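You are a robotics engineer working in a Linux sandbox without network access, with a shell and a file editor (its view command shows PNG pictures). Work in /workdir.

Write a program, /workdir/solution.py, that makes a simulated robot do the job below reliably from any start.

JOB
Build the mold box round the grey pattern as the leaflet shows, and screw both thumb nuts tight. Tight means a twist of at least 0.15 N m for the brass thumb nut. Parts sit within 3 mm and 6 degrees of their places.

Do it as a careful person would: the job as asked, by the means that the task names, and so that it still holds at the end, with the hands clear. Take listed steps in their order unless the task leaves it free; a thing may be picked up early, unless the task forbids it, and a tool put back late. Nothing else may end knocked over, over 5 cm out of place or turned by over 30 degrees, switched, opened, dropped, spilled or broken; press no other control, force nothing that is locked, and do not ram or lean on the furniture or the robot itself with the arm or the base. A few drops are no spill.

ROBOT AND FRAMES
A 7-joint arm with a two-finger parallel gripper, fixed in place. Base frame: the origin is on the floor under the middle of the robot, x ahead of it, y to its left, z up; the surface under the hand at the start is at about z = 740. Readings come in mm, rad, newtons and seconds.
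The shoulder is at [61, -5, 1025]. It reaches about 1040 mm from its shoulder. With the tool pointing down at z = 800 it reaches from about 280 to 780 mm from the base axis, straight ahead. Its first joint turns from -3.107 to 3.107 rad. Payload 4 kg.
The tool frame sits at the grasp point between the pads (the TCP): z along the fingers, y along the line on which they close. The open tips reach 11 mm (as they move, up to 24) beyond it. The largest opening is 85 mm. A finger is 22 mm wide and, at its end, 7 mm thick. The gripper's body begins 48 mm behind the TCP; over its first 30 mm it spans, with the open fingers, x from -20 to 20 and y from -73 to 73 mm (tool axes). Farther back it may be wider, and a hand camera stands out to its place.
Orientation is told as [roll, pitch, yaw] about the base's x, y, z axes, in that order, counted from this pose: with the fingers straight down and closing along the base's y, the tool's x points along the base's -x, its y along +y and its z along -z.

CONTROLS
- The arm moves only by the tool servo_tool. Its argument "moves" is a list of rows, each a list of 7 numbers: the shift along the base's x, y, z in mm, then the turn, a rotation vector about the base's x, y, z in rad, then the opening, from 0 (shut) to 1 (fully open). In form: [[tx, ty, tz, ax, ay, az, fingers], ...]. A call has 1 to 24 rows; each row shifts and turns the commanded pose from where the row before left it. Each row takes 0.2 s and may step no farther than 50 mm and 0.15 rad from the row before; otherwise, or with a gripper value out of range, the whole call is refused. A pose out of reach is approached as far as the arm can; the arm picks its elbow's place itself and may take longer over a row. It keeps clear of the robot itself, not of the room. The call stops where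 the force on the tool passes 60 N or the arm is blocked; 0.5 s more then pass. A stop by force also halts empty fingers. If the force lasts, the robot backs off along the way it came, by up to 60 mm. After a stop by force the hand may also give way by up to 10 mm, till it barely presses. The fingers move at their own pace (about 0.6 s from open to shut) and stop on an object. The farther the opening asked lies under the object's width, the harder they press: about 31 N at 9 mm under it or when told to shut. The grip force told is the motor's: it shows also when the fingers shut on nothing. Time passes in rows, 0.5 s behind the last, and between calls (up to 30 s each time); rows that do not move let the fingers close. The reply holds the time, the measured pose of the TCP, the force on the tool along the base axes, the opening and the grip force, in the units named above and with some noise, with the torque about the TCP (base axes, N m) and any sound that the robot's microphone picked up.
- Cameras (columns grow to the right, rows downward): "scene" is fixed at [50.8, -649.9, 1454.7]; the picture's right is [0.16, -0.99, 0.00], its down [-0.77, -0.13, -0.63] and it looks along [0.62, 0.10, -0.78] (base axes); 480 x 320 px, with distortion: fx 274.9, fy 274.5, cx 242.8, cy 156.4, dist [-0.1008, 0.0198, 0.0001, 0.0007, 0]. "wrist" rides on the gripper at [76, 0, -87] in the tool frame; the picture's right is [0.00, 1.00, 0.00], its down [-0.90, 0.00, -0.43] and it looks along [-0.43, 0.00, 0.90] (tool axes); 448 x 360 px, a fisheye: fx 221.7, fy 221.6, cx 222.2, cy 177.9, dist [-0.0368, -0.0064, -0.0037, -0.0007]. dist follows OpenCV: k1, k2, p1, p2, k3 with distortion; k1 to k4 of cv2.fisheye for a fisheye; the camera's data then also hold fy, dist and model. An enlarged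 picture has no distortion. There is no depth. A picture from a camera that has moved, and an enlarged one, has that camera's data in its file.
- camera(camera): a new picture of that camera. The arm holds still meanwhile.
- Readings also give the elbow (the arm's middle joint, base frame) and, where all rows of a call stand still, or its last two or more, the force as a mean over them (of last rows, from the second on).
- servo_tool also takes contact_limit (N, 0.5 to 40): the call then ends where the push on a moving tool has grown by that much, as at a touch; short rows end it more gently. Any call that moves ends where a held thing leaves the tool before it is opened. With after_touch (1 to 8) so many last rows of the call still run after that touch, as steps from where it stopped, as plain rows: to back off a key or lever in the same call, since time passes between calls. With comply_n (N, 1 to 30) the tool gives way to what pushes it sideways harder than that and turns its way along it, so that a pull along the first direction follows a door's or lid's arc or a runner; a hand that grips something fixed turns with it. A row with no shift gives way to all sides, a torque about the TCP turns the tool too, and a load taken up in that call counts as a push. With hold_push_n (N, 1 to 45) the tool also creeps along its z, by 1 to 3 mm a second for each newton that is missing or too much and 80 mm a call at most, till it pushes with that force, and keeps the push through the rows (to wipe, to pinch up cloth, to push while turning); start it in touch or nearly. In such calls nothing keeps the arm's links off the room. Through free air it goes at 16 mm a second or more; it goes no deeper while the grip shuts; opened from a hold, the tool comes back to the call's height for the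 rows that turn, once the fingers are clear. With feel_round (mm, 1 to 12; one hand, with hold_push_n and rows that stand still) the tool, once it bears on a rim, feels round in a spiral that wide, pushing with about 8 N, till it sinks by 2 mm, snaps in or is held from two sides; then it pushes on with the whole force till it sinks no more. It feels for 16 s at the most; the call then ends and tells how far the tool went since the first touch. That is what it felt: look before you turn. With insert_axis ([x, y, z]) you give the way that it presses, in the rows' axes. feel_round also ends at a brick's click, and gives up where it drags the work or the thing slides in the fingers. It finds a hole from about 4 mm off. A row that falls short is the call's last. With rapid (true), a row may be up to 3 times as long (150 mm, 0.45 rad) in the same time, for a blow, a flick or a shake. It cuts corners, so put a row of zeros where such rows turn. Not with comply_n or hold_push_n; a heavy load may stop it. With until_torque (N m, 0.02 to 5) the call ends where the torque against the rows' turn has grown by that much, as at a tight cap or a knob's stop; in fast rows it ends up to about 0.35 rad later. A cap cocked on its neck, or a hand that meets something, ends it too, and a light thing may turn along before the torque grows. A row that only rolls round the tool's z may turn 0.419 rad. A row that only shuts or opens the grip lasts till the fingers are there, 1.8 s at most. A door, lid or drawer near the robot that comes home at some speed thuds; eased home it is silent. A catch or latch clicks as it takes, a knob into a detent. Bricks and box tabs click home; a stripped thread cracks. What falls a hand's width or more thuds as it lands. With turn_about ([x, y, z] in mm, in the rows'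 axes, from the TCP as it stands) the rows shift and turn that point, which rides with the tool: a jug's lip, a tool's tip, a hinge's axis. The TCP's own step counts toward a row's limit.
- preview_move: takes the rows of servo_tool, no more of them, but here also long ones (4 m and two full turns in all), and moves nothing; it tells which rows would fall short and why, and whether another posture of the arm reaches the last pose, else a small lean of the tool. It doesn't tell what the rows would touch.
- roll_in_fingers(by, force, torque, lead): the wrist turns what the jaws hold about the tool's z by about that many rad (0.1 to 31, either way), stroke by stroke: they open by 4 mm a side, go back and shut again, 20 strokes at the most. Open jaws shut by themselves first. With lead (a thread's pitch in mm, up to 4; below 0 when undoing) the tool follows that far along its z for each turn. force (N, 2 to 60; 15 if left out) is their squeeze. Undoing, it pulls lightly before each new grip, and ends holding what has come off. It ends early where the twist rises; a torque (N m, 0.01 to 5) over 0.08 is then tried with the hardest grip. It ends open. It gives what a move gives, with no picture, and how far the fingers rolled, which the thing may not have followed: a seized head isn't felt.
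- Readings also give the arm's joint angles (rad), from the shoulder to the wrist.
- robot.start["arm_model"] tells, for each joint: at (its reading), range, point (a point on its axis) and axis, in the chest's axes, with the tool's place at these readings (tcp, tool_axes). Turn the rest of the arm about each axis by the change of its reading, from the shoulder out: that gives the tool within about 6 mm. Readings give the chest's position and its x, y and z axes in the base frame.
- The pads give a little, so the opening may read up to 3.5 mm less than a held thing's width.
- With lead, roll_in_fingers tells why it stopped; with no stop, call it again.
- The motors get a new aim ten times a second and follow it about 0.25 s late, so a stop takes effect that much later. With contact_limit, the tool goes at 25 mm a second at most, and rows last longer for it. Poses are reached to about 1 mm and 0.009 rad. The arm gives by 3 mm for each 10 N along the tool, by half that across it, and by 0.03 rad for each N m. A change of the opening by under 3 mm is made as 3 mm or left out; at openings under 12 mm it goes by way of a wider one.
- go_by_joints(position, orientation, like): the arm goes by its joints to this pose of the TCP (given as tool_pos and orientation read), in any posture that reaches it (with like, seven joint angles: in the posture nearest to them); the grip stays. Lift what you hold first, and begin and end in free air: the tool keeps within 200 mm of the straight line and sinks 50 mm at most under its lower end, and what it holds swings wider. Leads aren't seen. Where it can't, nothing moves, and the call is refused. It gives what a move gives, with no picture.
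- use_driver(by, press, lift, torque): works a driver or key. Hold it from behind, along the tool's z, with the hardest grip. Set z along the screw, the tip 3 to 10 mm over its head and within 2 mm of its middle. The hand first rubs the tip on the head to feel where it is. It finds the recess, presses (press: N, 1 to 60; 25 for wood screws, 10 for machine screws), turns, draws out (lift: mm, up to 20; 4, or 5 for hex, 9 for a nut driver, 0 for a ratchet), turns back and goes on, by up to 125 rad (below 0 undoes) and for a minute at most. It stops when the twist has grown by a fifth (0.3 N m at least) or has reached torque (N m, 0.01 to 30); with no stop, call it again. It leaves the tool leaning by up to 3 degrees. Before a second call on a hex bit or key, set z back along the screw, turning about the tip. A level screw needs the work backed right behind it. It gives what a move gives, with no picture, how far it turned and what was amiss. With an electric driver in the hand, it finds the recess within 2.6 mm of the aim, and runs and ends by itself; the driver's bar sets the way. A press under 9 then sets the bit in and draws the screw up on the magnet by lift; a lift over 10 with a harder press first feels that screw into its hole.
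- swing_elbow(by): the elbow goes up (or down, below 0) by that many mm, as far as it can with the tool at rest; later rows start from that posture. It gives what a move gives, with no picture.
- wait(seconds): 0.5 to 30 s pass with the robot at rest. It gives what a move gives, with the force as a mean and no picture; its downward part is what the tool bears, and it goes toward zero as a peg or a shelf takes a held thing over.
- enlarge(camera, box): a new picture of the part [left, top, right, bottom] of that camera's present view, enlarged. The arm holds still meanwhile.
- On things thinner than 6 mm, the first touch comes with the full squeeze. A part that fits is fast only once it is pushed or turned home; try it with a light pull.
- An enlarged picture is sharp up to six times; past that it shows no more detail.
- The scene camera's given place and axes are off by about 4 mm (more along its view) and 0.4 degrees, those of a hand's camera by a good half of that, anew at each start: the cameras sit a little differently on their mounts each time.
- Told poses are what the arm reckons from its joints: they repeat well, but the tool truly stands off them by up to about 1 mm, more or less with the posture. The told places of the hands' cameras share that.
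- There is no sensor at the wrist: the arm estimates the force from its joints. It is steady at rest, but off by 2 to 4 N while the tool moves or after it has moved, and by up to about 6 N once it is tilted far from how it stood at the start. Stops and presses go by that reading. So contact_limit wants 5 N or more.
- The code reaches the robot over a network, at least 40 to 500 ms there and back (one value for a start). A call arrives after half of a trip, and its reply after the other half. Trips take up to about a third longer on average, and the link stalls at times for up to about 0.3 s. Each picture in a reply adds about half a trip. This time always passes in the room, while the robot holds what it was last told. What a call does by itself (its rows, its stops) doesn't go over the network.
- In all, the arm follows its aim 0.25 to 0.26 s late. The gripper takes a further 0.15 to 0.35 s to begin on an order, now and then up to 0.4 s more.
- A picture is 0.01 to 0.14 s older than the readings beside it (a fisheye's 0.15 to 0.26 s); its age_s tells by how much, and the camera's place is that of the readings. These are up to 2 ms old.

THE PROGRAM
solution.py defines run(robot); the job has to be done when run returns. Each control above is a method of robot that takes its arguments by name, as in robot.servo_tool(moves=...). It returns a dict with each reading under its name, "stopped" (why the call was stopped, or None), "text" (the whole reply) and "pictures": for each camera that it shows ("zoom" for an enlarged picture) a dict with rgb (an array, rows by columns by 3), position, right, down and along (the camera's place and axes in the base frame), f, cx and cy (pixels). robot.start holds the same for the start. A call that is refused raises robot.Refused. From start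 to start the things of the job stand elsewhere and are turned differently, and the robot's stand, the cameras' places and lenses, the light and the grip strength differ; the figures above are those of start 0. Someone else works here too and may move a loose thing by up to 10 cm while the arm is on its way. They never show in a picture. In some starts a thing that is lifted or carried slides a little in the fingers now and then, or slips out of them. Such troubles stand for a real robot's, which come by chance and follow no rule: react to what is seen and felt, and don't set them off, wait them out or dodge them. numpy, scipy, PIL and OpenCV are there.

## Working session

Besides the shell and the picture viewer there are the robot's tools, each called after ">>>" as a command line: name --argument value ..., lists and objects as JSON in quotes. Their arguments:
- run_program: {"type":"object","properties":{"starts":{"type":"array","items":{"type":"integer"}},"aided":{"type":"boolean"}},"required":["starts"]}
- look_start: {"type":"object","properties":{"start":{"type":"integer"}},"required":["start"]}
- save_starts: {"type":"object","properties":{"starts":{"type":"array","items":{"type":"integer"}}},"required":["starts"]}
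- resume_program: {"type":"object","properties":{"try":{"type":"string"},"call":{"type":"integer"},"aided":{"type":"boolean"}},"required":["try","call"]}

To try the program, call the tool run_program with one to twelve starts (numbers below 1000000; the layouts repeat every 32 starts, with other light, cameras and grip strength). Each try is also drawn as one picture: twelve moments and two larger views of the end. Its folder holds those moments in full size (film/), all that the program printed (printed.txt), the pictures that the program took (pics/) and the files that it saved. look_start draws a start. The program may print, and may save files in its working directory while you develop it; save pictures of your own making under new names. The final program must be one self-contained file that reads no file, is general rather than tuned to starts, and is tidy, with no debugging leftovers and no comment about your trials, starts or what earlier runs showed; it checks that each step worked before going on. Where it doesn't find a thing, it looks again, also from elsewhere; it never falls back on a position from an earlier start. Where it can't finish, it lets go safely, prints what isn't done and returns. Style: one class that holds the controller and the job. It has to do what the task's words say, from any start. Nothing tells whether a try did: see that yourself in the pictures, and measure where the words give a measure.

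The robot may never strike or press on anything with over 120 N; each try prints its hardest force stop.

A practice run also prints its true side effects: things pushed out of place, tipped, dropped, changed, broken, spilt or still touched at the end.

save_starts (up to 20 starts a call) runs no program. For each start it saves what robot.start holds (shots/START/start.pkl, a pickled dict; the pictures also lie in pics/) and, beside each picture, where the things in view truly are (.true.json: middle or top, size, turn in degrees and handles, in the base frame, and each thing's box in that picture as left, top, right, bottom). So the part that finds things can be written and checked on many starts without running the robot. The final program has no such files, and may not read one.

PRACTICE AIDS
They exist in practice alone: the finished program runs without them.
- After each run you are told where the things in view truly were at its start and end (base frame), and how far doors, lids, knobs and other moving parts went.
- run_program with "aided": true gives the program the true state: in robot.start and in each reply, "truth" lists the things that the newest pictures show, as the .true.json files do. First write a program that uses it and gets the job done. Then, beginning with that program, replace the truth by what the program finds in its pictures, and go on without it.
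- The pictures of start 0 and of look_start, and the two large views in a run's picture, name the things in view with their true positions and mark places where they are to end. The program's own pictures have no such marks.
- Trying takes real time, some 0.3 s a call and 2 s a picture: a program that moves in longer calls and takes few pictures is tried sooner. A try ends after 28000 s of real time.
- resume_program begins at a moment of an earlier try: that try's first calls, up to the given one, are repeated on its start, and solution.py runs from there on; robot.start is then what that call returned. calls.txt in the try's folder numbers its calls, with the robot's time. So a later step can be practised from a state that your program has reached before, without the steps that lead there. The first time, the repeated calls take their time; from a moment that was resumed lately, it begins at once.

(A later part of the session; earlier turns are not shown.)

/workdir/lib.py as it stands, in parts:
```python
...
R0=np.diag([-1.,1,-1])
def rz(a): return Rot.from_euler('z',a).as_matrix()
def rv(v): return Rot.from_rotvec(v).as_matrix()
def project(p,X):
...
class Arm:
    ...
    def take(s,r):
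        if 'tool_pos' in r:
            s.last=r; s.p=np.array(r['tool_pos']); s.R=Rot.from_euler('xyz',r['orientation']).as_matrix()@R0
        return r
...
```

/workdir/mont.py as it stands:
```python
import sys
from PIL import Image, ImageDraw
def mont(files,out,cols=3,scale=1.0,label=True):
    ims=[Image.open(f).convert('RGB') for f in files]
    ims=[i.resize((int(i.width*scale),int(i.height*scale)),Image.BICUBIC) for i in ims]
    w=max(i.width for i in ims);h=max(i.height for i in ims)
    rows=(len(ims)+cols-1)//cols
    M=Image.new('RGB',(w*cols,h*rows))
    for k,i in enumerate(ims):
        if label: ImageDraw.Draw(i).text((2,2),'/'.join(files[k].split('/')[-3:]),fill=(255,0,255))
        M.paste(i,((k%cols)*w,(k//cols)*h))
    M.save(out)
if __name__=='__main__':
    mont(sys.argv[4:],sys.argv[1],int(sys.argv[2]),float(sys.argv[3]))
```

```bash
cd /workdir; cat >> lib.py <<'E'
import pickle
class Arm2(Arm):
    def __init__(s,robot):
        super().__init__(robot); s.cp=s.p.copy(); s.cR=s.R.copy(); s.views=[]
    def move(s,p=None,R=None,g=None,step=45,turn=0.14,hold=0,**kw):
        p=s.cp if p is None else np.array(p,float); R=s.cR if R is None else R
        if g is not None: s.g=g
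        d=p-s.cp; w=Rot.from_matrix(R@s.cR.T).as_rotvec()
        n=max(1,int(np.ceil(max(np.linalg.norm(d)/step,np.linalg.norm(w)/turn))))
        rows=[[*(d/n),*(w/n),s.g]]*n+[[0,0,0,0,0,0,s.g]]*hold
        for i in range(0,len(rows),24):
            r=s.take(s.r.servo_tool(moves=[[float(x) for x in q] for q in rows[i:i+24]],**kw))
            if r['stopped']: break
        s.cp,s.cR=p,R
        if r['stopped'] or np.linalg.norm(s.p-p)>4:
            print('STOP',r['stopped'],s.p,p.round(1),r['text'][-300:] if not r['stopped'] else ''); s.cp=s.p.copy()
            if Rot.from_matrix(s.R@R.T).magnitude()>.02: s.cR=s.R.copy()
        return r
    def shot(s,X,half,name):
        C=s.R@np.array([[0,1,0],[-.903,0,-.43],[-.43,0,.903]]).T
        pic=dict(s.r.start['pictures']['wrist'],position=s.p+s.R@[75.6,0,-87.7],right=C[:,0],down=C[:,1],along=C[:,2])
        u=project(pic,X)[0]
        z=s.r.enlarge(camera='wrist',box=[int(max(0,u[0]-half)),int(max(0,u[1]-half)),int(min(448,u[0]+half)),int(min(360,u[1]+half))])['pictures']['zoom']
        s.views.append(dict(z,name=name,tp=s.p.copy(),tR=s.R.copy(),q=s.last['joint angles'],w=s.last['grip_width']))
        pickle.dump(s.views,open('views.pkl','wb'))
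E
cat > solution.py <<'E'
import sys,os; sys.path.insert(0,'/workdir')
from lib import *
def run(robot):
    a=Arm2(robot)
    Rt=rz(np.radians(-45)); O=Rt@np.array([688,-30,0.])
    W=lambda x,y,z: O+Rt@np.array([x,y,z])
    def view(X,dist,yaw,tilt,half,name):
        R=Rt@rz(np.radians(yaw))@rv([0,-np.radians(tilt),0])@R0
        p=np.array(X)-R@np.array([76,0,-87])-R@np.array([-0.43,0,0.903])*dist
        if tilt or p[2]<880:
            a.move(np.r_[a.cp[:2],max(a.cp[2],890)]); a.move(np.r_[p[:2],max(p[2],890)],R)
        r=a.move(p,R,hold=3); a.shot(X,half,name); print(name,a.p,p.round(1),a.last['joint angles'])
    a.move(W(-50,0,950),Rt@rz(.5)@R0)
    for yaw in (30,60,90,135,180,225,270,315):
        view(W(0,0,761),235,yaw,0,100,'base')
    view(W(0,0,761),300,315,0,80,'base')
    view(W(0,0,790),260,315,25,90,'base')
    view(W(106,-32,759),240,300,10,85,'bar')
    view(W(25,-155,771),230,270,25,60,'orange')
    view(W(25,-155,771),230,180,0,60,'orange')
    view(W(25,-217,771),230,90,20,60,'orange')
    view(W(0,190,771),230,90,0,60,'blue')
    view(W(0,190,771),230,30,25,60,'blue')
    view(W(0,0,790),260,40,25,90,'base')
    view([468,-354,767],200,60,0,30,'cone')
    view([468,-354,767],200,20,35,30,'cone')
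    view([403,-260,747],180,90,0,25,'nut')
    view([403,-260,747],220,90,40,25,'nut')
    view([397,-379,757],200,90,0,45,'hex')
    view([397,-379,757],200,30,30,45,'hex')
    view(W(-80,-125,757),200,90,0,30,'holder')
E
```

```text
(no output)
```

>>> run_program --starts '[0]' --aided true

```text
start 0: the program ran to its end; ended at 114 s after 75 calls; force stops 0; side effects: none; picture: runs/006_start0/film.png
truly, at the start (base frame, mm): grooved mold base middle [465.0, -508.0, 789.0], turned -135.0 degrees; grey hexagon pattern middle [397.0, -379.0, 757.0], turned 124.0 degrees; blue mold wall middle [600.0, -373.0, 771.0], turned -135.0 degrees; orange mold wall middle [373.0, -635.0, 771.0], turned -45.0 degrees; blue mold wall middle [646.0, -419.0, 771.0], turned -135.0 degrees; orange mold wall middle [330.0, -679.0, 771.0], turned -45.0 degrees; black clamp bar middle [518.0, -605.0, 754.0], turned -135.0 degrees; white pouring cone middle [468.0, -354.0, 767.0], turned -112.0 degrees; brass thumb nut middle [403.0, -260.0, 747.0], turned -98.0 degrees; brass thumb nut middle [309.0, -441.0, 747.0], turned 58.0 degrees; small red hexagon middle [738.0, -129.0, 748.0], turned -135.0 degrees; black packet middle [797.0, -197.0, 749.0], turned -132.0 degrees
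truly, at the end (base frame, mm): grooved mold base middle [465.0, -508.0, 789.0], turned -135.0 degrees; grey hexagon pattern middle [397.0, -379.0, 757.0], turned 124.0 degrees; orange mold wall middle [373.0, -635.0, 771.0], turned -45.0 degrees; orange mold wall middle [330.0, -679.0, 771.0], turned -45.0 degrees; black clamp bar middle [518.0, -605.0, 754.0], turned -135.0 degrees; white pouring cone middle [468.0, -354.0, 767.0], turned -112.0 degrees; brass thumb nut middle [403.0, -260.0, 747.0], turned -98.0 degrees; brass thumb nut middle [309.0, -441.0, 747.0], turned 58.0 degrees; brown project board middle [486.0, -529.0, 750.0], turned -135.0 degrees; leaflet middle [679.0, -721.0, 873.0], turned -135.0 degrees
82.1] [ 530.4 -557.7  882. ] [-0.824, 1.166, -0.089, 0.422, 0.234, 1.471, 2.091]
orange [ 424.1 -583.5  871.2] [ 424.1 -584.2  870.7] [-0.784, 1.052, 0.126, 0.78, 0.337, 1.299, 1.543]
STOP None [ 405.1 -616.4  881.3] [ 389.5 -651.2  891.7] 1118.9]
out of reach, approached as far as the arm can: row 7 (row 7: joint 4 at its end (1 is at the shoulder); short by 7.0 mm and 0.122 rad)
joints allow a turn about the tool's z of: [4.014, -1.92]
chest position: [0.0, 0.0, 1025.0]
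chest axes: [[1.0, 0.0, 0.0], [0.0, 1.0, 0.0], [0.0, 0.0, 1.0]]
orange [ 405.1 -616.4  881.3] [ 389.5 -651.2  891.7] [-0.962, 1.342, 0.161, 0.024, 0.077, 1.819, 0.993]
STOP None [ 403.9 -615.9  889.8] [ 285.1 -723.2  890. ]  1124.0]
out of reach, approached as far as the arm can: row 1 (row 1: joint 4 at its end (1 is at the shoulder); short by 9.0 mm and 0.14 rad)
joints allow a turn about the tool's z of: [4.014, -1.92]
chest position: [0.0, 0.0, 1025.0]
chest axes: [[1.0, 0.0, 0.0], [0.0, 1.0, 0.0], [0.0, 0.0, 1.0]]
STOP None [ 402.3 -616.2  889.5] [ 285.1 -723.2  876.6] 124.9]
out of reach, approached as far as the arm can: row 1 (row 1: joint 4 at its end (1 is at the shoulder); short by 8.0 mm and 0.105 rad)
joints allow a turn about the tool's z of: [4.014, -2.094]
chest position: [0.0, 0.0, 1025.0]
chest axes: [[1.0, 0.0, 0.0], [0.0, 1.0, 0.0], [0.0, 0.0, 1.0]]
orange [ 402.3 -616.2  889.5] [ 285.1 -723.2  876.6] [-0.967, 1.328, 0.159, 0.026, 0.072, 1.827, 0.967]
blue [ 584.2 -389.6  891.1] [ 583.4 -389.5  891.7] [-0.529, 0.97, 0.319, 0.82, -0.265, 1.384, -1.592]
blue [ 531.  -354.4  870.2] [ 530.3 -354.8  870.7] [-0.564, 0.625, 0.284, 1.726, -0.771, 0.545, -2.021]
base [ 371.8 -499.3  908.1] [ 370.7 -499.4  908.8] [-1.066, 0.656, 0.25, 1.501, -0.703, 0.937, -1.569]
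cone [ 459.2 -356.3  859.9] [ 458.3 -356.6  860.6] [-0.508, 0.724, 0.387, 1.468, -0.304, 1.007, -1.913]
cone [ 412.8 -327.4  837.5] [ 411.9 -327.8  837.9] [-1.611, 0.813, -1.005, 2.255, -0.99, -0.428, -1.534]
nut [ 403.2 -261.   821.2] [ 402.  -261.   822.5] [-0.543, 0.588, 0.162, 1.878, -0.145, 0.686, -1.569]
nut [ 343.3 -320.9  819.7] [ 342.2 -320.8  820.6] [-1.408, 0.827, -0.211, 1.721, -0.552, 1.018, -0.726]
hex [ 390.7 -385.7  850.1] [ 389.9 -386.1  850.6] [-0.826, 0.668, 0.061, 1.574, -0.044, 0.899, -1.463]
hex [ 343.6 -363.9  831.9] [ 343.4 -364.6  833.1] [-1.417, 0.574, -0.319, 2.152, -1.15, 0.258, -1.133]
holder [ 313.8 -545.6  849.6] [ 313.2 -546.6  850.6] [-1.089, 0.864, 0.103, 1.166, -0.089, 1.119, -1.164]
```

```bash
cd /workdir; rm /tmp/m.png; python3 mont.py /tmp/m.png 6 0.7 runs/006_start0/pics/*zoom.png
```

```text
(no output)
```

View /tmp/m.png

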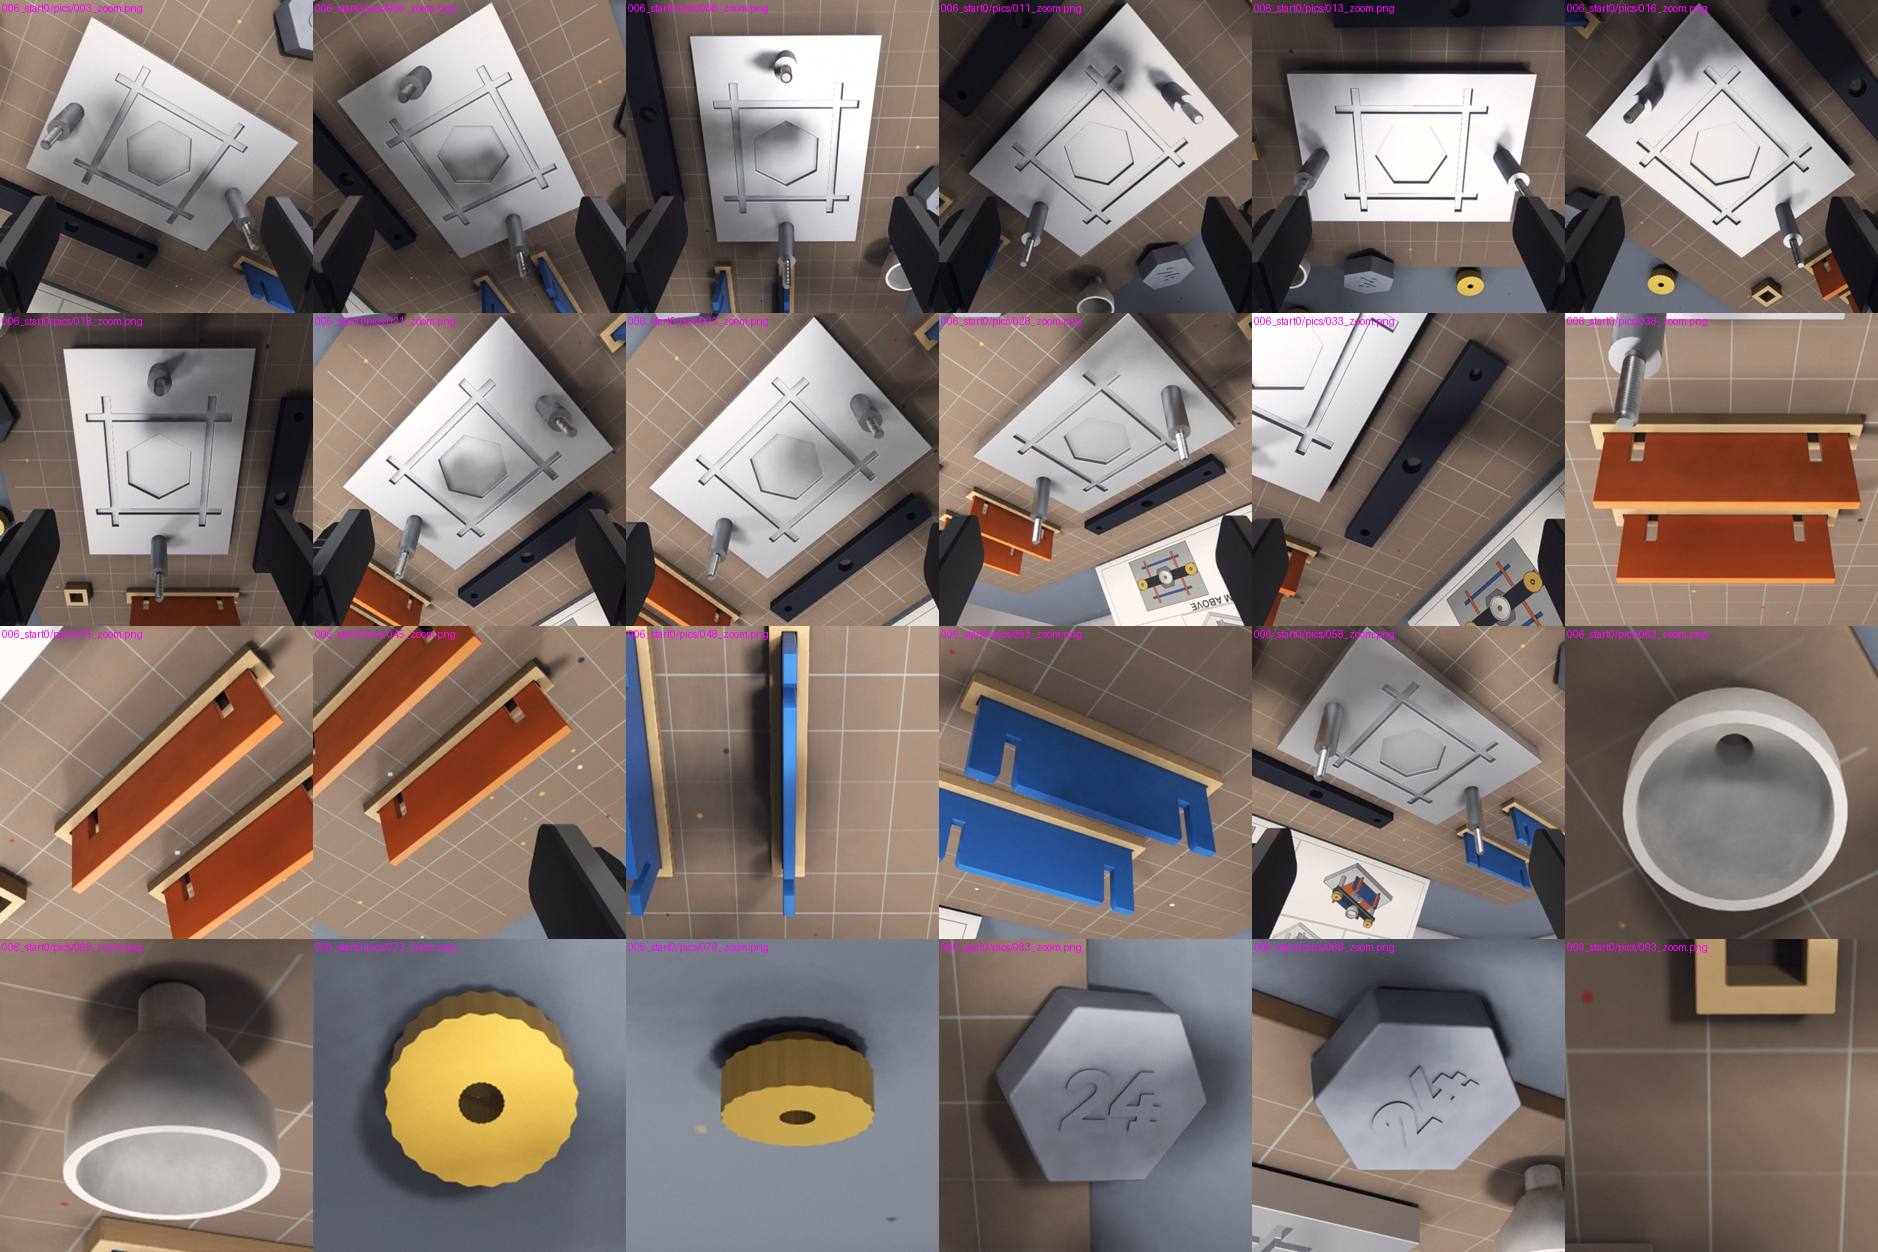

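```bash
cd /workdir; cat > geo.py <<'E'
from lib import *
from scipy.optimize import least_squares
from scipy.ndimage import map_coordinates
np.set_printoptions(precision=2,suppress=True,linewidth=200)
V=pickle.load(open('runs/006_start0/views.pkl','rb'))
def camd(v,d):
    C=np.array([v['right'],v['down'],v['along']]).T
    C2=C@rv(d[3:]*1e-3)
    return dict(v,position=v['position']+C@d[:3],right=C2[:,0],down=C2[:,1],along=C2[:,2])
def seg(a,b,n=None,m=.1):
    a,b=np.array(a,float),np.array(b,float); n=n or 8
    t=np.linspace(m,1-m,n)[:,None]; return np.c_[a+(b-a)*t,np.tile((b-a)/np.linalg.norm(b-a),(n,1))]
def circ(c,r,n=24,a0=0,a1=2*np.pi):
    a=np.linspace(a0,a1,n,endpoint=False); return np.c_[c[0]+r*np.cos(a),c[1]+r*np.sin(a),a*0+c[2],-np.sin(a),np.cos(a),a*0]
def search(v,E,rng):
    u=project(v,E[:,:3]); t=project(v,E[:,:3]+E[:,3:]*.1)-u; t/=np.linalg.norm(t,axis=1)[:,None]; n=np.c_[-t[:,1],t[:,0]]
    s=np.arange(-rng-1,rng+1.01,.5); im=cv2.GaussianBlur(v['rgb'].astype(np.float32),(0,0),.7)
    P=0
    for k in (-1.5,0,1.5):
        q=(u[:,None]+n[:,None]*s[None,:,None]+t[:,None]*k).astype(np.float32)
        P=P+cv2.remap(im,q[...,0],q[...,1],cv2.INTER_CUBIC,borderMode=cv2.BORDER_REPLICATE)/3
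    g=np.linalg.norm(P[:,2:]-P[:,:-2],axis=2); s=s[1:-1]
    i=np.clip(g.argmax(1),1,len(s)-2); r=np.arange(len(u)); a,b,c=g[r,i-1],g[r,i],g[r,i+1]
    off=s[i]+.5*np.clip(.5*(a-c)/(a-2*b+c-1e-9),-1,1)
    ok=(b>4)&(b>=a)&(b>=c)&(u.min(1)>3)&(u.max(1)<445)
    return u+n*off[:,None],n,ok
def fit(views,model,x0,ranges=(10,6,3,2,1.5),prior=None):
    x=np.array(x0,float)
    for rng in ranges:
        M=[search(*model(x,i,v),rng) for i,v in enumerate(views)]
        def res(x):
            o=[]
            for i,v in enumerate(views):
                w,E=model(x,i,v); q,n,ok=M[i]; o.append(((project(w,E[:,:3])-q)*n).sum(1)[ok])
            if prior is not None: o.append((x-x0)/prior)
            return np.concatenate(o)
        r=least_squares(res,x,loss='cauchy',f_scale=max(.3,rng/5),max_nfev=12); x=r.x
    print('median px',np.median(np.abs(r.fun)),len(r.fun))
    return x
def draw(views,model,x,out,cols=4,sc=1):
    T=[]
    for i,v in enumerate(views):
        w,E=model(x,i,v); im=cv2.resize(v['rgb'],None,fx=sc,fy=sc,interpolation=cv2.INTER_CUBIC)
        for q in project(w,E[:,:3]): cv2.circle(im,tuple(int(round(((k+.5)*sc-.5)*16)) for k in q),14,(0,255,0),-1,cv2.LINE_AA,4)
        T.append(im)
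    while len(T)%cols: T.append(T[0]*0)
    cv2.imwrite(out,np.vstack([np.hstack(T[k:k+cols]) for k in range(0,len(T),cols)])[...,::-1])
def place(E,p,R): return np.c_[E[:,:3]@R.T+p,E[:,3:]@R.T]
def ortho(v,O,A,B,lo,hi,res):
    x=np.arange(lo[0],hi[0],res);y=np.arange(lo[1],hi[1],res); X,Y=np.meshgrid(x,y)
    u=project(v,O+X.reshape(-1,1)*A+Y.reshape(-1,1)*B).astype(np.float32).reshape(*X.shape,2)
    return cv2.remap(v['rgb'],u[...,0],u[...,1],cv2.INTER_CUBIC)
E
cat > g1.py <<'E'
from geo import *
vs=[v for v in V if v['name']=='base']
def rect(a,b,z): return np.vstack([seg([a,-b,z],[a,b,z],12),seg([a,b,z],[-a,b,z],12),seg([-a,b,z],[-a,-b,z],12),seg([-a,-b,z],[a,-b,z],12)])
def model(x,i,v):
    return camd(v,x[:6]),place(rect(88,64,0),x[6:9],rz(x[9]*1e-3))
x0=[0]*6+[465.3,-507.7,761,np.radians(45)*1e3]
x=fit(vs,model,x0,(12,8,4,2,2)); print(x)
np.save('cal0.npy',x)
for i,v in enumerate(vs):
    y=fit([v],lambda y,i,v:model(np.r_[x[:6],y],i,v),x[6:],(3,2,2)); print(y-x[6:], v['tR'].T@(v['position']-v['tp']))
R=rz(x[9]*1e-3)
O=[ortho(camd(v,x[:6]),x[6:9],R[:,0],R[:,1],(-95,-70),(95,70),.125).astype(float) for v in vs[:9]]
im=np.median(O,0).astype(np.uint8)
for k in range(-90,91,10): cv2.putText(im,str(k),(int((k+95)*8)-8,14),0,.4,(255,0,255)); cv2.line(im,(int((k+95)*8),16),(int((k+95)*8),30),(255,0,255))
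for k in range(-60,61,10): cv2.putText(im,str(k),(0,int((k+70)*8)+4),0,.4,(255,0,255)); cv2.line(im,(28,int((k+70)*8)),(42,int((k+70)*8)),(255,0,255))
cv2.imwrite('/tmp/m.png',im[...,::-1])
E
python3 g1.py
```

```text
median px 0.13043027827010306 510
[  -1.03    2.9     0.53   -2.17   -2.4    -1.4   465.65 -507.27  764.75  785.41]
median px 0.050543927283464435 47
[ 0.01  0.07 -0.01  0.34] [ 75.43   0.73 -87.85]
median px 0.07695995692360205 48
[ 0.03  0.02  0.21 -0.56] [ 75.18   0.25 -88.25]
median px 0.0651079727773205 46
[-0.03  0.05 -0.2   0.18] [ 75.36   0.1  -87.57]
median px 0.06922836958607287 46
[ 0.15 -0.09 -0.04 -0.53] [ 75.5   -0.68 -87.9 ]
median px 0.053160872855660464 45
[-0.17 -0.22  0.15 -0.44] [ 75.93  -0.32 -87.97]
median px 0.05613506187648124 46
[-0.07  0.   -0.18  0.32] [ 76.26  -0.4  -87.37]
median px 0.07826535846165017 46
[0.08 0.13 0.08 0.24] [ 76.53  -0.07 -87.62]
median px 0.10075310331633441 46
[-0.15  0.04  0.15  0.17] [ 75.93   0.44 -87.55]
median px 0.07919511900497914 47
[-0.04 -0.04  0.17 -0.  ] [ 75.8    0.41 -87.9 ]
median px 0.05541841459757635 47
[ 0.04  0.04  0.03 -0.09] [ 75.8    0.44 -87.83]
median px 0.0767075483824885 46
[ 0.05 -0.04 -0.05  0.78] [ 75.19   0.5  -87.44]
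```

View /tmp/m.png

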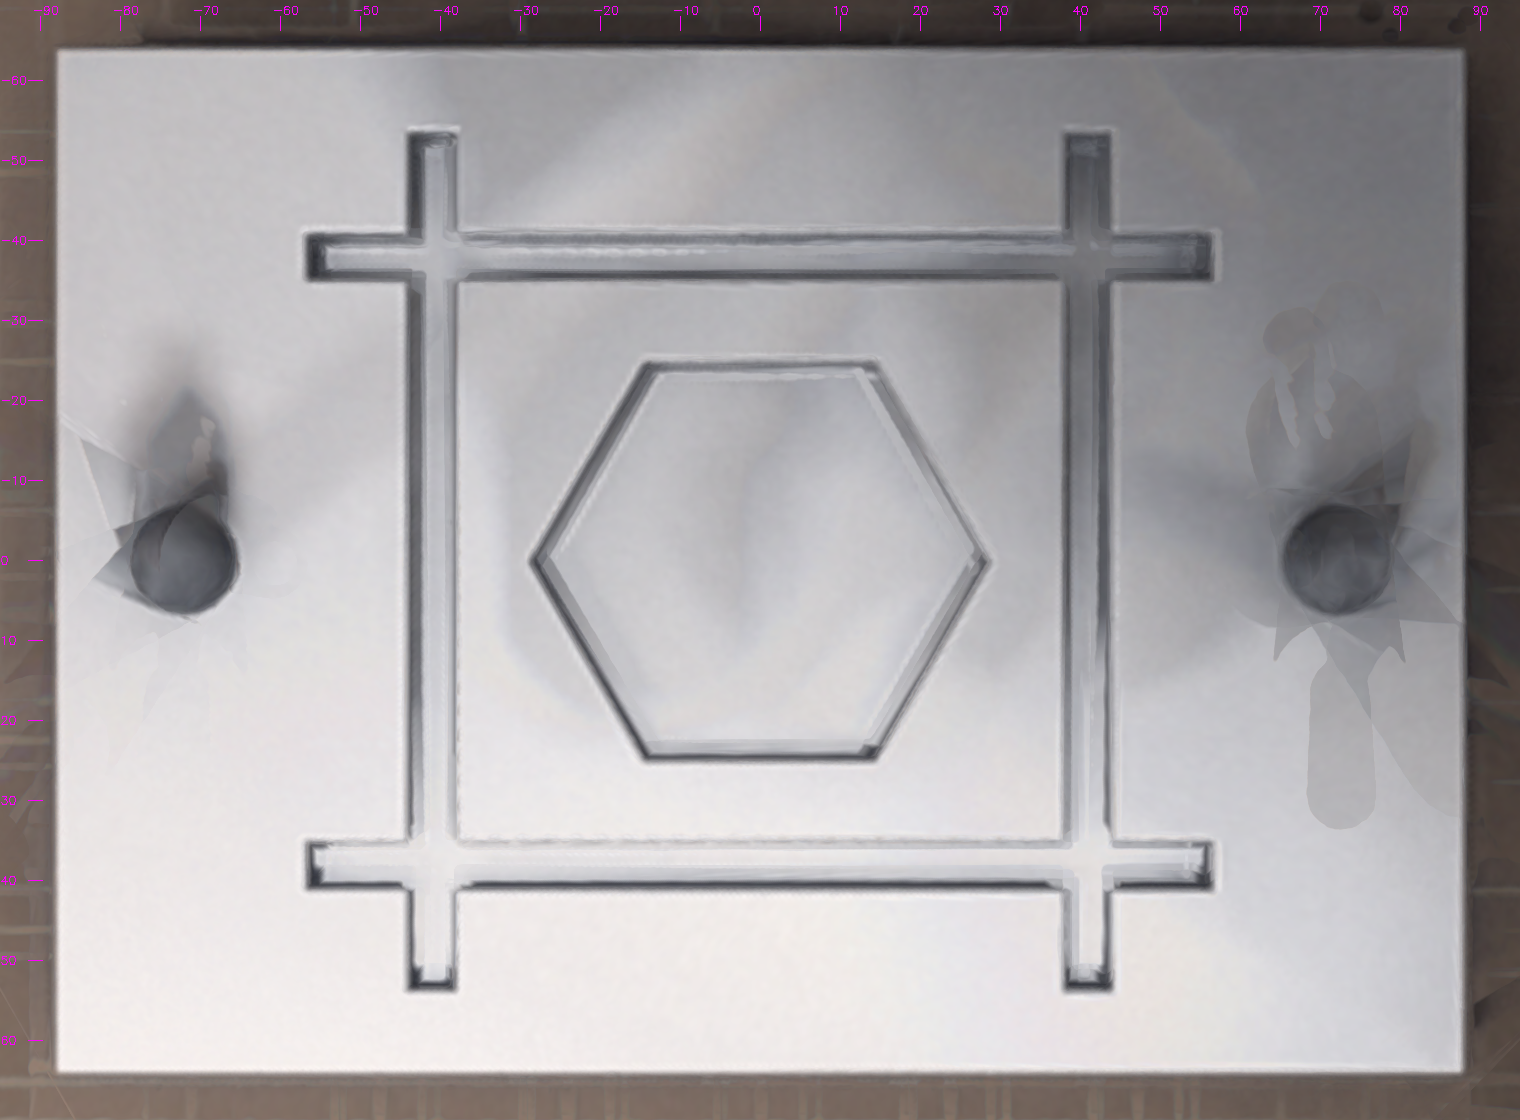

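```bash
cd /workdir; cat > g2.py <<'E'
from geo import *
cal=np.load('cal0.npy'); B=cal[6:9]; RB=rz(cal[9]*1e-3)
G=lambda n:[camd(v,cal[:6]) for v in V if v['name']==n]
vs=G('base')
def far(E,N,v,P=B,R=RB):
    c=R.T@(v['position']-P); return E
def m(x,i,v):
    E=[]
    for s in(1,-1):
        for y in x[0:2]: E.append(seg([-36,s*y,0],[36,s*y,0]))
        for y in x[2:4]: E.append(seg([s*y,-33,0],[s*y,33,0]))
        for t in(1,-1):
            E.append(seg([s*x[4],t*36.5,0],[s*x[4],t*39.5,0],2)); E.append(seg([t*39.5,s*x[5],0],[t*42.5,s*x[5],0],2))
    for k in range(6):
        r=x[6]/np.cos(np.pi/6);a=k*np.pi/3;b=a+np.pi/3; E.append(seg([r*np.cos(a),r*np.sin(a),0],[r*np.cos(b),r*np.sin(b),0],5))
    return v,place(np.vstack(E),B,RB)
print('grooves',fit(vs,m,[35,41,38,44,57,54,25.1],(1.5,1,1)))
def sil(c,r0,z0,r1,z1,cam,n=6):
    d=cam[:2]-c; D=np.linalg.norm(d); a=np.arctan2(d[1],d[0]); E=[]
    k=(r1-r0)/(z1-z0); b=np.arccos(np.clip((r0+k*(cam[2]-z0))/D,-1,1))
    for s in(1,-1):
        e=np.array([np.cos(a+s*b),np.sin(a+s*b)]); E.append(seg([*(c+r0*e),z0],[*(c+r1*e),z1],n))
    return np.vstack(E),a
def m(x,i,v):
    cam=RB.T@(v['position']-B);E=[]
    for s in(1,-1):
        c=np.array([s*x[0],0]); e,a=sil(c,x[1],3,x[1],x[2]-2,cam); E+=[e,circ([*c,x[2]],x[1],8,a-1.5,a+1.5),circ([*c,0],x[1],6,a-1.2,a+1.2),sil(c,x[3],x[2]+3,x[3],x[4]-3,cam)[0],circ([*c,x[4]],x[5],5,a+2.4,a+4.1)]
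    return v,place(np.vstack(E),B,RB)
x=fit(vs,m,[72,7,40,3,64,2.3],(4,3,2,1.5));print('stud',x); 
def crop(v,X,h):
    u=project(v,X)[0]; k=448/(2*h); M=np.array([[k,0,-(u[0]-h+.5)*k+.0],[0,k,-(u[1]-h+.5)*k]]); M[:,2]+=.5*k-.5
    return dict(v,rgb=cv2.warpAffine(v['rgb'],M,(448,448),flags=cv2.INTER_CUBIC),f=v['f']*k,cx=v['cx']*k+M[0,2],cy=v['cy']*k+M[1,2])
draw([crop(vs[i],B+RB@[s*72,0,35],60) for i,s in((9,1),(9,-1),(10,1),(10,-1))],m,x,'/tmp/a.png')
vs=G('bar')+G('base')[7:]
def m(x,i,v):
    E=[seg([-85,12,0],[85,12,0]),seg([-85,-12,0],[85,-12,0]),seg([85,-12,0],[85,12,0]),seg([-85,-12,0],[-85,12,0]),circ([x[3],0,0],x[4]),circ([-x[3],0,0],x[4]),circ([0,0,0],x[5])]
    return v,place(np.vstack(E),[x[0],x[1],759],rz(x[2]*1e-3))
x=fit(vs,m,[518,-605,785,72,3.8,6.5],(3,2,1.5,1));print('bar',x)
vs=G('cone'); 
def m(x,i,v):
    c=x[:2];cam=v['position']; e,a=sil(c,x[3],x[5]+1,x[3],x[2]-1,cam)
    E=[circ([*c,x[2]],x[3]),circ([*c,x[2]],x[4])]
    if i==1: E+=[e,sil(c,x[6],750,x[6],x[7]-2,cam)[0],sil(c,x[6]+(x[3]-x[6])*.1,x[7]+(x[5]-x[7])*.1,x[3],x[5],cam)[0],circ([*c,749],x[6],6,a-1.2,a+1.2)]
    return v,np.vstack(E)
x=fit(vs,m,[468,-354,785,17,15,777,5.5,761],(14,8,4,2,1.5));print('cone',x); draw(vs,m,x,'/tmp/b.png',2)
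vs=G('nut')
def m(x,i,v):
    c=x[:2];cam=v['position']; e,a=sil(c,x[3],x[5]+1,x[3],x[2]-1,cam)
    E=[circ([*c,x[2]],x[3],50),circ([*c,x[2]],x[4]),circ([*c,x[5]],x[3],12,a-1,a+1)]
    if i==1: E+=[e,circ([*c,740],x[6],8,a-.7,a+.7)]
    return v,np.vstack(E)
x=fit(vs,m,[403,-260,754,13.7,3.3,744,9],(14,8,4,2,1.5));print('nut',x); draw(vs,m,x,'/tmp/c.png',2)
cv2.imwrite('/tmp/m.png',np.vstack([cv2.imread('/tmp/a.png'),np.hstack([cv2.imread('/tmp/b.png'),cv2.imread('/tmp/c.png')])]))
Rt=rz(np.radians(-45)); W=lambda x,y,z: np.r_[B[:2],0]+Rt@np.array([x,y,z])
o1=ortho(G('blue')[1],W(-2.5,190,749),Rt[:,1],np.array([0,0,-1.]),(-65,-50),(65,5),1/7)
o2=ortho(G('orange')[0],W(25,-152.5,749),Rt[:,0],np.array([0,0,-1.]),(-65,-50),(65,5),1/7)
im=np.vstack([o1,o2])
for k in range(-60,61,10): cv2.putText(im,str(k),(int((k+65)*7)-8,14),0,.4,(255,0,255)); cv2.line(im,(int((k+65)*7),16),(int((k+65)*7),30),(255,0,255))
for k in range(0,50,5):
  for o in(0,385): cv2.putText(im,str(k),(0,int((50-k)*7)+4+o),0,.4,(255,0,255)); cv2.line(im,(20,int((50-k)*7)+o),(34,int((50-k)*7)+o),(255,0,255))
cv2.imwrite('/tmp/n.png',im[...,::-1])
E
python3 g2.py
```

```text
median px 0.34273324805970345 1180
grooves [34.9  41.14 37.82 44.1  56.71 53.74 25.15]
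median px 0.2623962595697615 843
stud [72.02  6.91 40.44  2.96 64.02  2.66]
median px 0.28472774995522254 449
bar [ 517.77 -604.71  793.     71.98    3.52    6.47]
median px 0.15798255702552316 74
cone [ 468.23 -353.2   785.55   17.95   15.87 -317.55    5.16 1193.26]
median px 0.40765619999625013 172
nut [ 403.61 -258.93  754.79   14.07    3.31  745.8    11.75]
```

View /tmp/m.png

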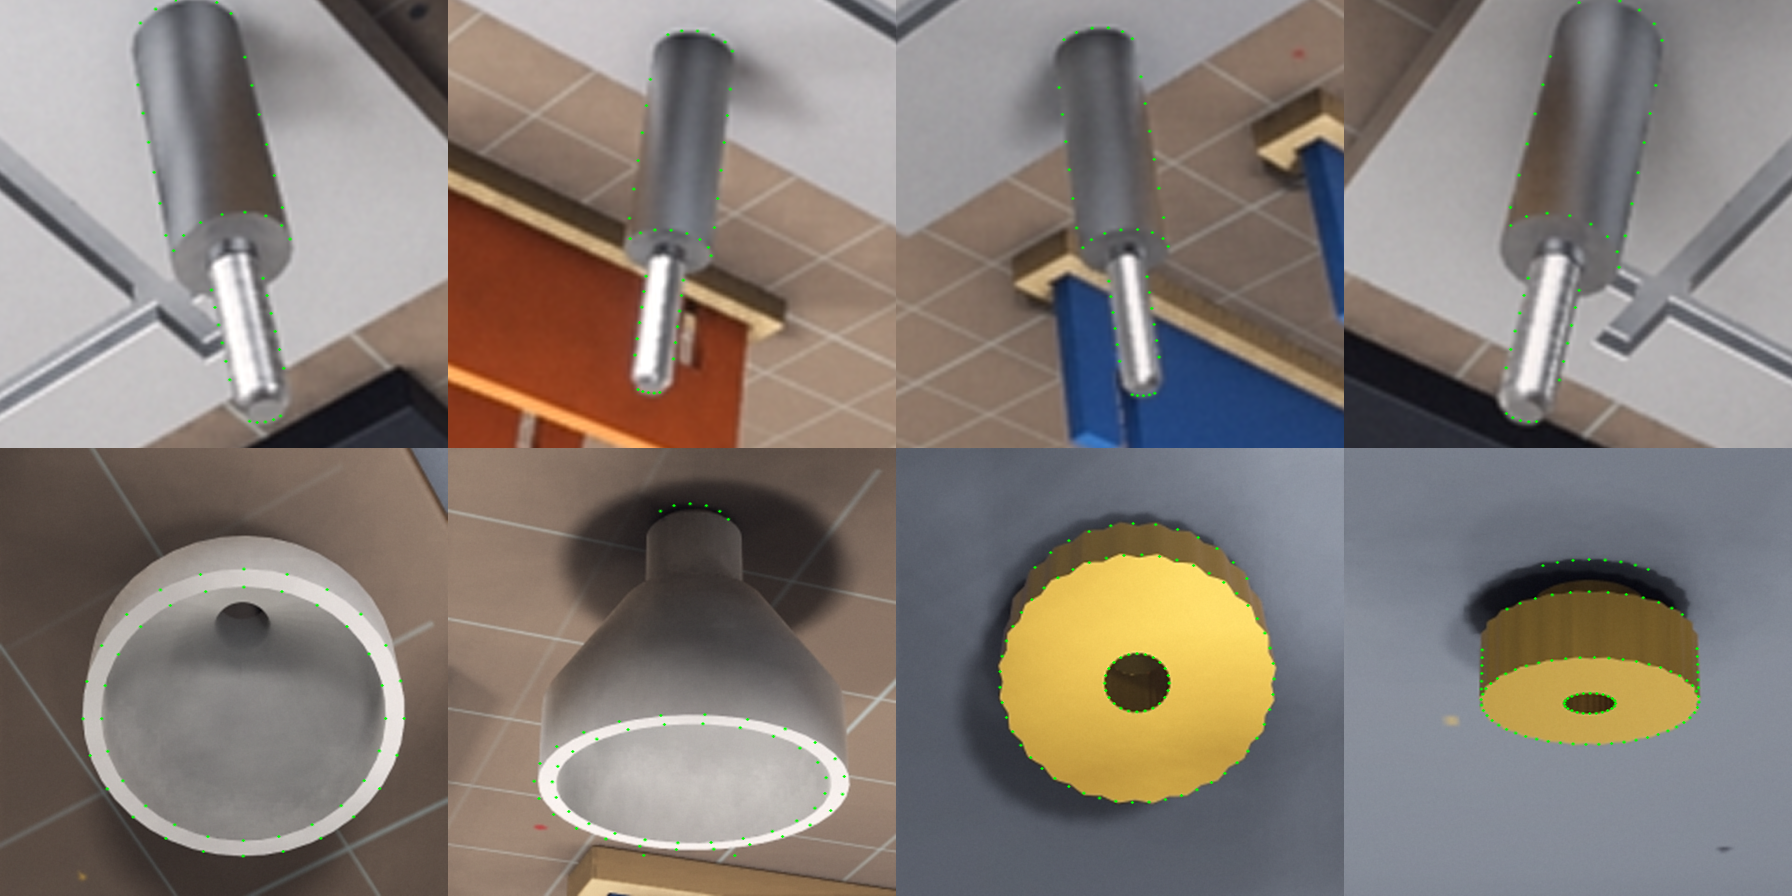

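View /tmp/n.png

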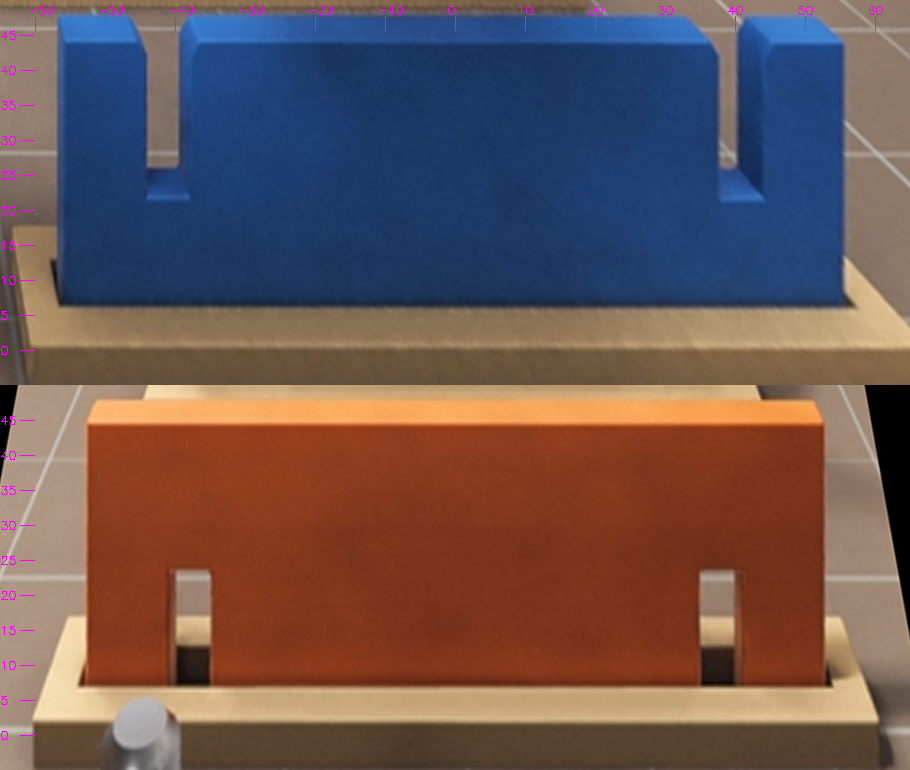

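```bash
cd /workdir
cat > solution.py <<'E'
import sys,os; sys.path.insert(0,'/workdir')
from lib import *
np.set_printoptions(precision=2,suppress=True,linewidth=200)
ext=lambda w: np.sqrt(57**2-(w/2-6)**2)-32.6
def run(robot):
    a=Arm2(robot)
    Rt=rz(np.radians(-45)); O=Rt@np.array([638,20,0.])
    W=lambda x,y,z: O+Rt@np.array([x,y,z])
    Y=lambda d: Rt@rz(np.radians(d))@R0
    T=a.truth; tr=lambda n:[t for t in T if n in t['name']]
    def say(tag,r=None):
        r=r or a.last; print(tag,'t',r['t'],'p',Rt.T@(a.p-O),'F',r['force'],'T',r['ft_torque'],'w',r['grip_width'],r['grip_force'],(r['stopped'] or '')[:30],[l for l in r['text'].split('\n') if 'sound' in l or 'hear' in l])
    def zoom(name,box=(74,30,374,330)):
        z=robot.enlarge(camera='wrist',box=list(box))['pictures']['zoom']
        a.views.append(dict(z,name=name,tp=a.p.copy(),tR=a.R.copy(),w=a.last['grip_width'])); pickle.dump(a.views,open('views.pkl','wb'))
    def over(p,R,z=890):
        a.move([*a.cp[:2],max(z,a.cp[2])]); a.move([p[0],p[1],z],R)
    def pick(name,p,R,tipz,w,g=0):
        z=tipz+ext(w); over(p,R); a.move([p[0],p[1],z+45],g=(w+14)/85,hold=3); zoom(name+' pre')
        a.move([p[0],p[1],z],step=5,contact_limit=8); a.move(g=g,hold=5); say(name+' shut')
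        a.move([p[0],p[1],z+50],step=10,hold=2); say(name+' lifted'); zoom(name+' held')
    def put(name,p,R,entry,seat,w):
        over(p,R); a.move([p[0],p[1],entry+8],hold=3); say(name+' hover'); zoom(name+' hover')
        a.move([p[0],p[1],seat-3],step=2,contact_limit=6); say(name+' touch, seat %.1f'%seat)
        if a.p[2]>seat+1.5:
            r=a.take(robot.servo_tool(moves=[[0,0,0,0,0,0,a.g]]*2,hold_push_n=10,feel_round=3)); a.cp=a.p.copy(); say(name+' feel'); print(r['text'][-400:])
        if w: a.move(g=(w+7)/85,hold=4); say(name+' open'); a.move(a.cp+[0,0,50],step=10,hold=2); zoom(name+' done')
    a.move(W(-50,0,1000),Y(60)); a.move(W(-50,0,950),Y(90))
    h=tr('pattern')[0]; y=(h['yaw']+45-90+30)%60-30+90
    pick('hex',h['centre'],Y(y),749+6,48.5)
    put('hex',W(0,0,0),Y(90),765+6+ext(48.5),762+6+ext(48.5),48.5)
    for src,dst in (((0,190),(38,0)),((65,190),(-38,0))):
        pick('blue',W(*src,0),Y(90),793-18,5); put('blue',W(*dst,0),Y(90),765+26+ext(5),761+26+ext(5),5)
    for src,dst in (((25,-155),(0,41)),((25,-217),(0,-41))):
        pick('orange',W(*src,0),Y(180),793-12,5); put('orange',W(*dst,0),Y(180),805+32+ext(5),761+32+ext(5),5)
    p=W(120,0,0); t=rv(Rt@[0,-np.radians(1),0]); 
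    a.move(W(60,0,880),Y(90),g=.45); a.move(W(120,0,800),t@Y(90),hold=2); zoom('bar pre');a.move(W(120,0,750.5+ext(24)),step=5,contact_limit=8); a.move(g=0,hold=5); say('bar shut')
    a.move(W(115,0,800),hold=2); a.move(W(90,0,870),hold=2); say('bar lifted'); zoom('bar held')
    put('bar',W(0,0,0),Y(90),829+1.5+ext(24),805.4+1.5+ext(24),24)
    n=tr('nut')[0]; pick('nut',n['centre'],Y(180),n['foot_top_z'][0]+4,28)
    put('nut',W(0,72,0),Y(180),829+4+ext(28),828+4+ext(28),0)
E
```

```text
(no output)
```

>>> run_program --starts '[9]' --aided true

```text
start 9: the program ran to its end; ended at 268 s after 131 calls; force stops 0; side effects: mold nut0 is still touched; picture: runs/007_start9/film.png
truly, at the start (base frame, mm): grooved mold base middle [465.0, -437.0, 789.0], turned -135.0 degrees; grey hexagon pattern middle [610.0, -216.0, 757.0], turned 33.0 degrees; blue mold wall middle [600.0, -303.0, 771.0], turned -135.0 degrees; orange mold wall middle [373.0, -564.0, 771.0], turned -45.0 degrees; blue mold wall middle [646.0, -349.0, 771.0], turned -135.0 degrees; orange mold wall middle [330.0, -608.0, 771.0], turned -45.0 degrees; black clamp bar middle [550.0, -522.0, 754.0], turned -135.0 degrees; white pouring cone middle [265.0, -434.0, 758.0], turned 146.0 degrees; brass thumb nut middle [293.0, -327.0, 747.0], turned -131.0 degrees; brass thumb nut middle [221.0, -502.0, 756.0], turned -140.0 degrees; small red hexagon middle [738.0, -59.0, 748.0], turned -135.0 degrees; black packet middle [797.0, -127.0, 749.0], turned -132.0 degrees; brown kit box left front ear middle [836.0, 49.0, 741.0], turned to -0.0 degrees (shut 90.0, open 0.0)
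truly, at the end (base frame, mm): grooved mold base middle [463.0, -437.0, 789.0], turned -134.0 degrees; grey hexagon pattern middle [449.0, -392.0, 773.0], turned 13.0 degrees; blue mold wall middle [600.0, -303.0, 771.0], turned -135.0 degrees; orange mold wall middle [373.0, -564.0, 771.0], turned -45.0 degrees; blue mold wall middle [646.0, -349.0, 771.0], turned -135.0 degrees; orange mold wall middle [329.0, -608.0, 771.0], turned -45.0 degrees; black clamp bar middle [550.0, -522.0, 754.0], turned -135.0 degrees; white pouring cone middle [265.0, -434.0, 758.0], turned 146.0 degrees; brass thumb nut middle [393.0, -336.0, 775.0], turned -112.0 degrees; brass thumb nut middle [221.0, -502.0, 756.0], turned -140.0 degrees; brown project board middle [486.0, -458.0, 750.0], turned -135.0 degrees; leaflet middle [672.0, -666.0, 873.0], turned -135.0 degrees; small red hexagon middle [738.0, -59.0, 748.0], turned -135.0 degrees
truly, parts that move: brown kit box left front ear turns from 90 (shut) to 0 (open) degrees: -0 at the start, -0 to -0 on the way, -0 at the end; brown kit box inner wall turns from 90 (shut) to 0 (open) degrees: -0 at the start, -0 to -0 on the way, -0 at the end
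2.1] T [0.23, 0.01, -0.01] w 0.0 28.7  []
bar open t 224.0 p [  0.23  -0.06 829.  ] F [-0.1, -1.7, 2.1] T [0.23, 0.01, -0.03] w 30.8 0.1  []
STOP None [ 444.  -422.4  890.8] [ 293. -327.  890.] 052.0]
out of reach, approached as far as the arm can: row 3 (row 3: joint 6, 7 at its end (1 is at the shoulder); short by 4.0 mm and 0.07 rad)
joints allow a turn about the tool's z of: [6.109, 0.0]
chest position: [0.1, -0.1, 1024.9]
chest axes: [[1.0, 0.0, 0.0], [0.0, 1.0, 0.0], [0.0, 0.0, 1.0]]
nut shut t 236.7 p [-199.17  -43.33  767.8 ] F [-0.2, -1.4, -0.6] T [0.3, 0.01, -0.03] w 28.4 35.5  []
nut lifted t 238.8 p [-199.24  -43.97  818.1 ] F [0.2, -1.4, -1.4] T [0.31, 0.13, 0.09] w 28.4 35.7  []
STOP None [ 326.6 -334.1  889.1] [ 516.2 -386.1  890. ] 5.9]
out of reach, approached as far as the arm can: row 4 (row 4: joint 6, 7 at its end (1 is at the shoulder); short by 12.0 mm and 0.122 rad)
joints allow a turn about the tool's z of: [6.283, 0.0]
chest position: [0.1, -0.1, 1024.9]
chest axes: [[1.0, 0.0, 0.0], [0.0, 1.0, 0.0], [0.0, 0.0, 1.0]]
STOP None [ 337.4 -335.7  887.7] [ 516.2 -386.1  864.8] 044.0]
out of reach, approached as far as the arm can: row 1 (row 1: joint 6, 7 at its end (1 is at the shoulder); short by 29.0 mm and 0.0 rad)
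joints allow a turn about the tool's z of: [6.283, 0.0]
chest position: [0.1, -0.1, 1024.9]
chest axes: [[1.0, 0.0, 0.0], [0.0, 1.0, 0.0], [0.0, 0.0, 1.0]]
nut hover t 244.1 p [-162.05  -18.8   887.7 ] F [-2.7, -1.3, -0.1] T [0.14, -0.37, -0.08] w 28.4 35.7  []
STOP None [ 393.6 -342.7  875. ] [ 516.2 -386.1  852.8] 1034.1]
out of reach, approached as far as the arm can: row 8 (row 8: joint 6, 7 at its end (1 is at the shoulder); short by 4.0 mm and 0.0 rad)
joints allow a turn about the tool's z of: [6.283, 0.0]
chest position: [0.1, -0.1, 1024.9]
chest axes: [[1.0, 0.0, 0.0], [0.0, 1.0, 0.0], [0.0, 0.0, 1.0]]
nut touch, seat 855.8 t 254.8 p [-117.36   15.99  875.  ] F [-0.2, 0.3, -0.7] T [0.03, -0.01, 0.1] w 28.4 35.6  []
nut feel t 267.5 p [-121.53   19.32  795.7 ] F [-1.1, -1.9, -1.0] T [0.35, -0.16, -0.11] w 28.4 34.9  []
: [0.073, 0.002, 0.143]
force: [-1.1, -1.9, -1.0]
mean force: [-0.74, -1.72, -0.58]
ft_torque: [0.35, -0.16, -0.11]
grip_width: 28.4
grip_force: 34.9
joint angles: [-1.415, 1.677, -1.93, 1.646, 1.578, 1.934, 3.061]
elbow: [111.0, -416.0, 986.1]
joints allow a turn about the tool's z of: [6.109, 0.0]
chest position: [0.1, -0.1, 1024.9]
chest axes: [[1.0, 0.0, 0.0], [0.0, 1.0, 0.0], [0.0, 0.0, 1.0]]
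```

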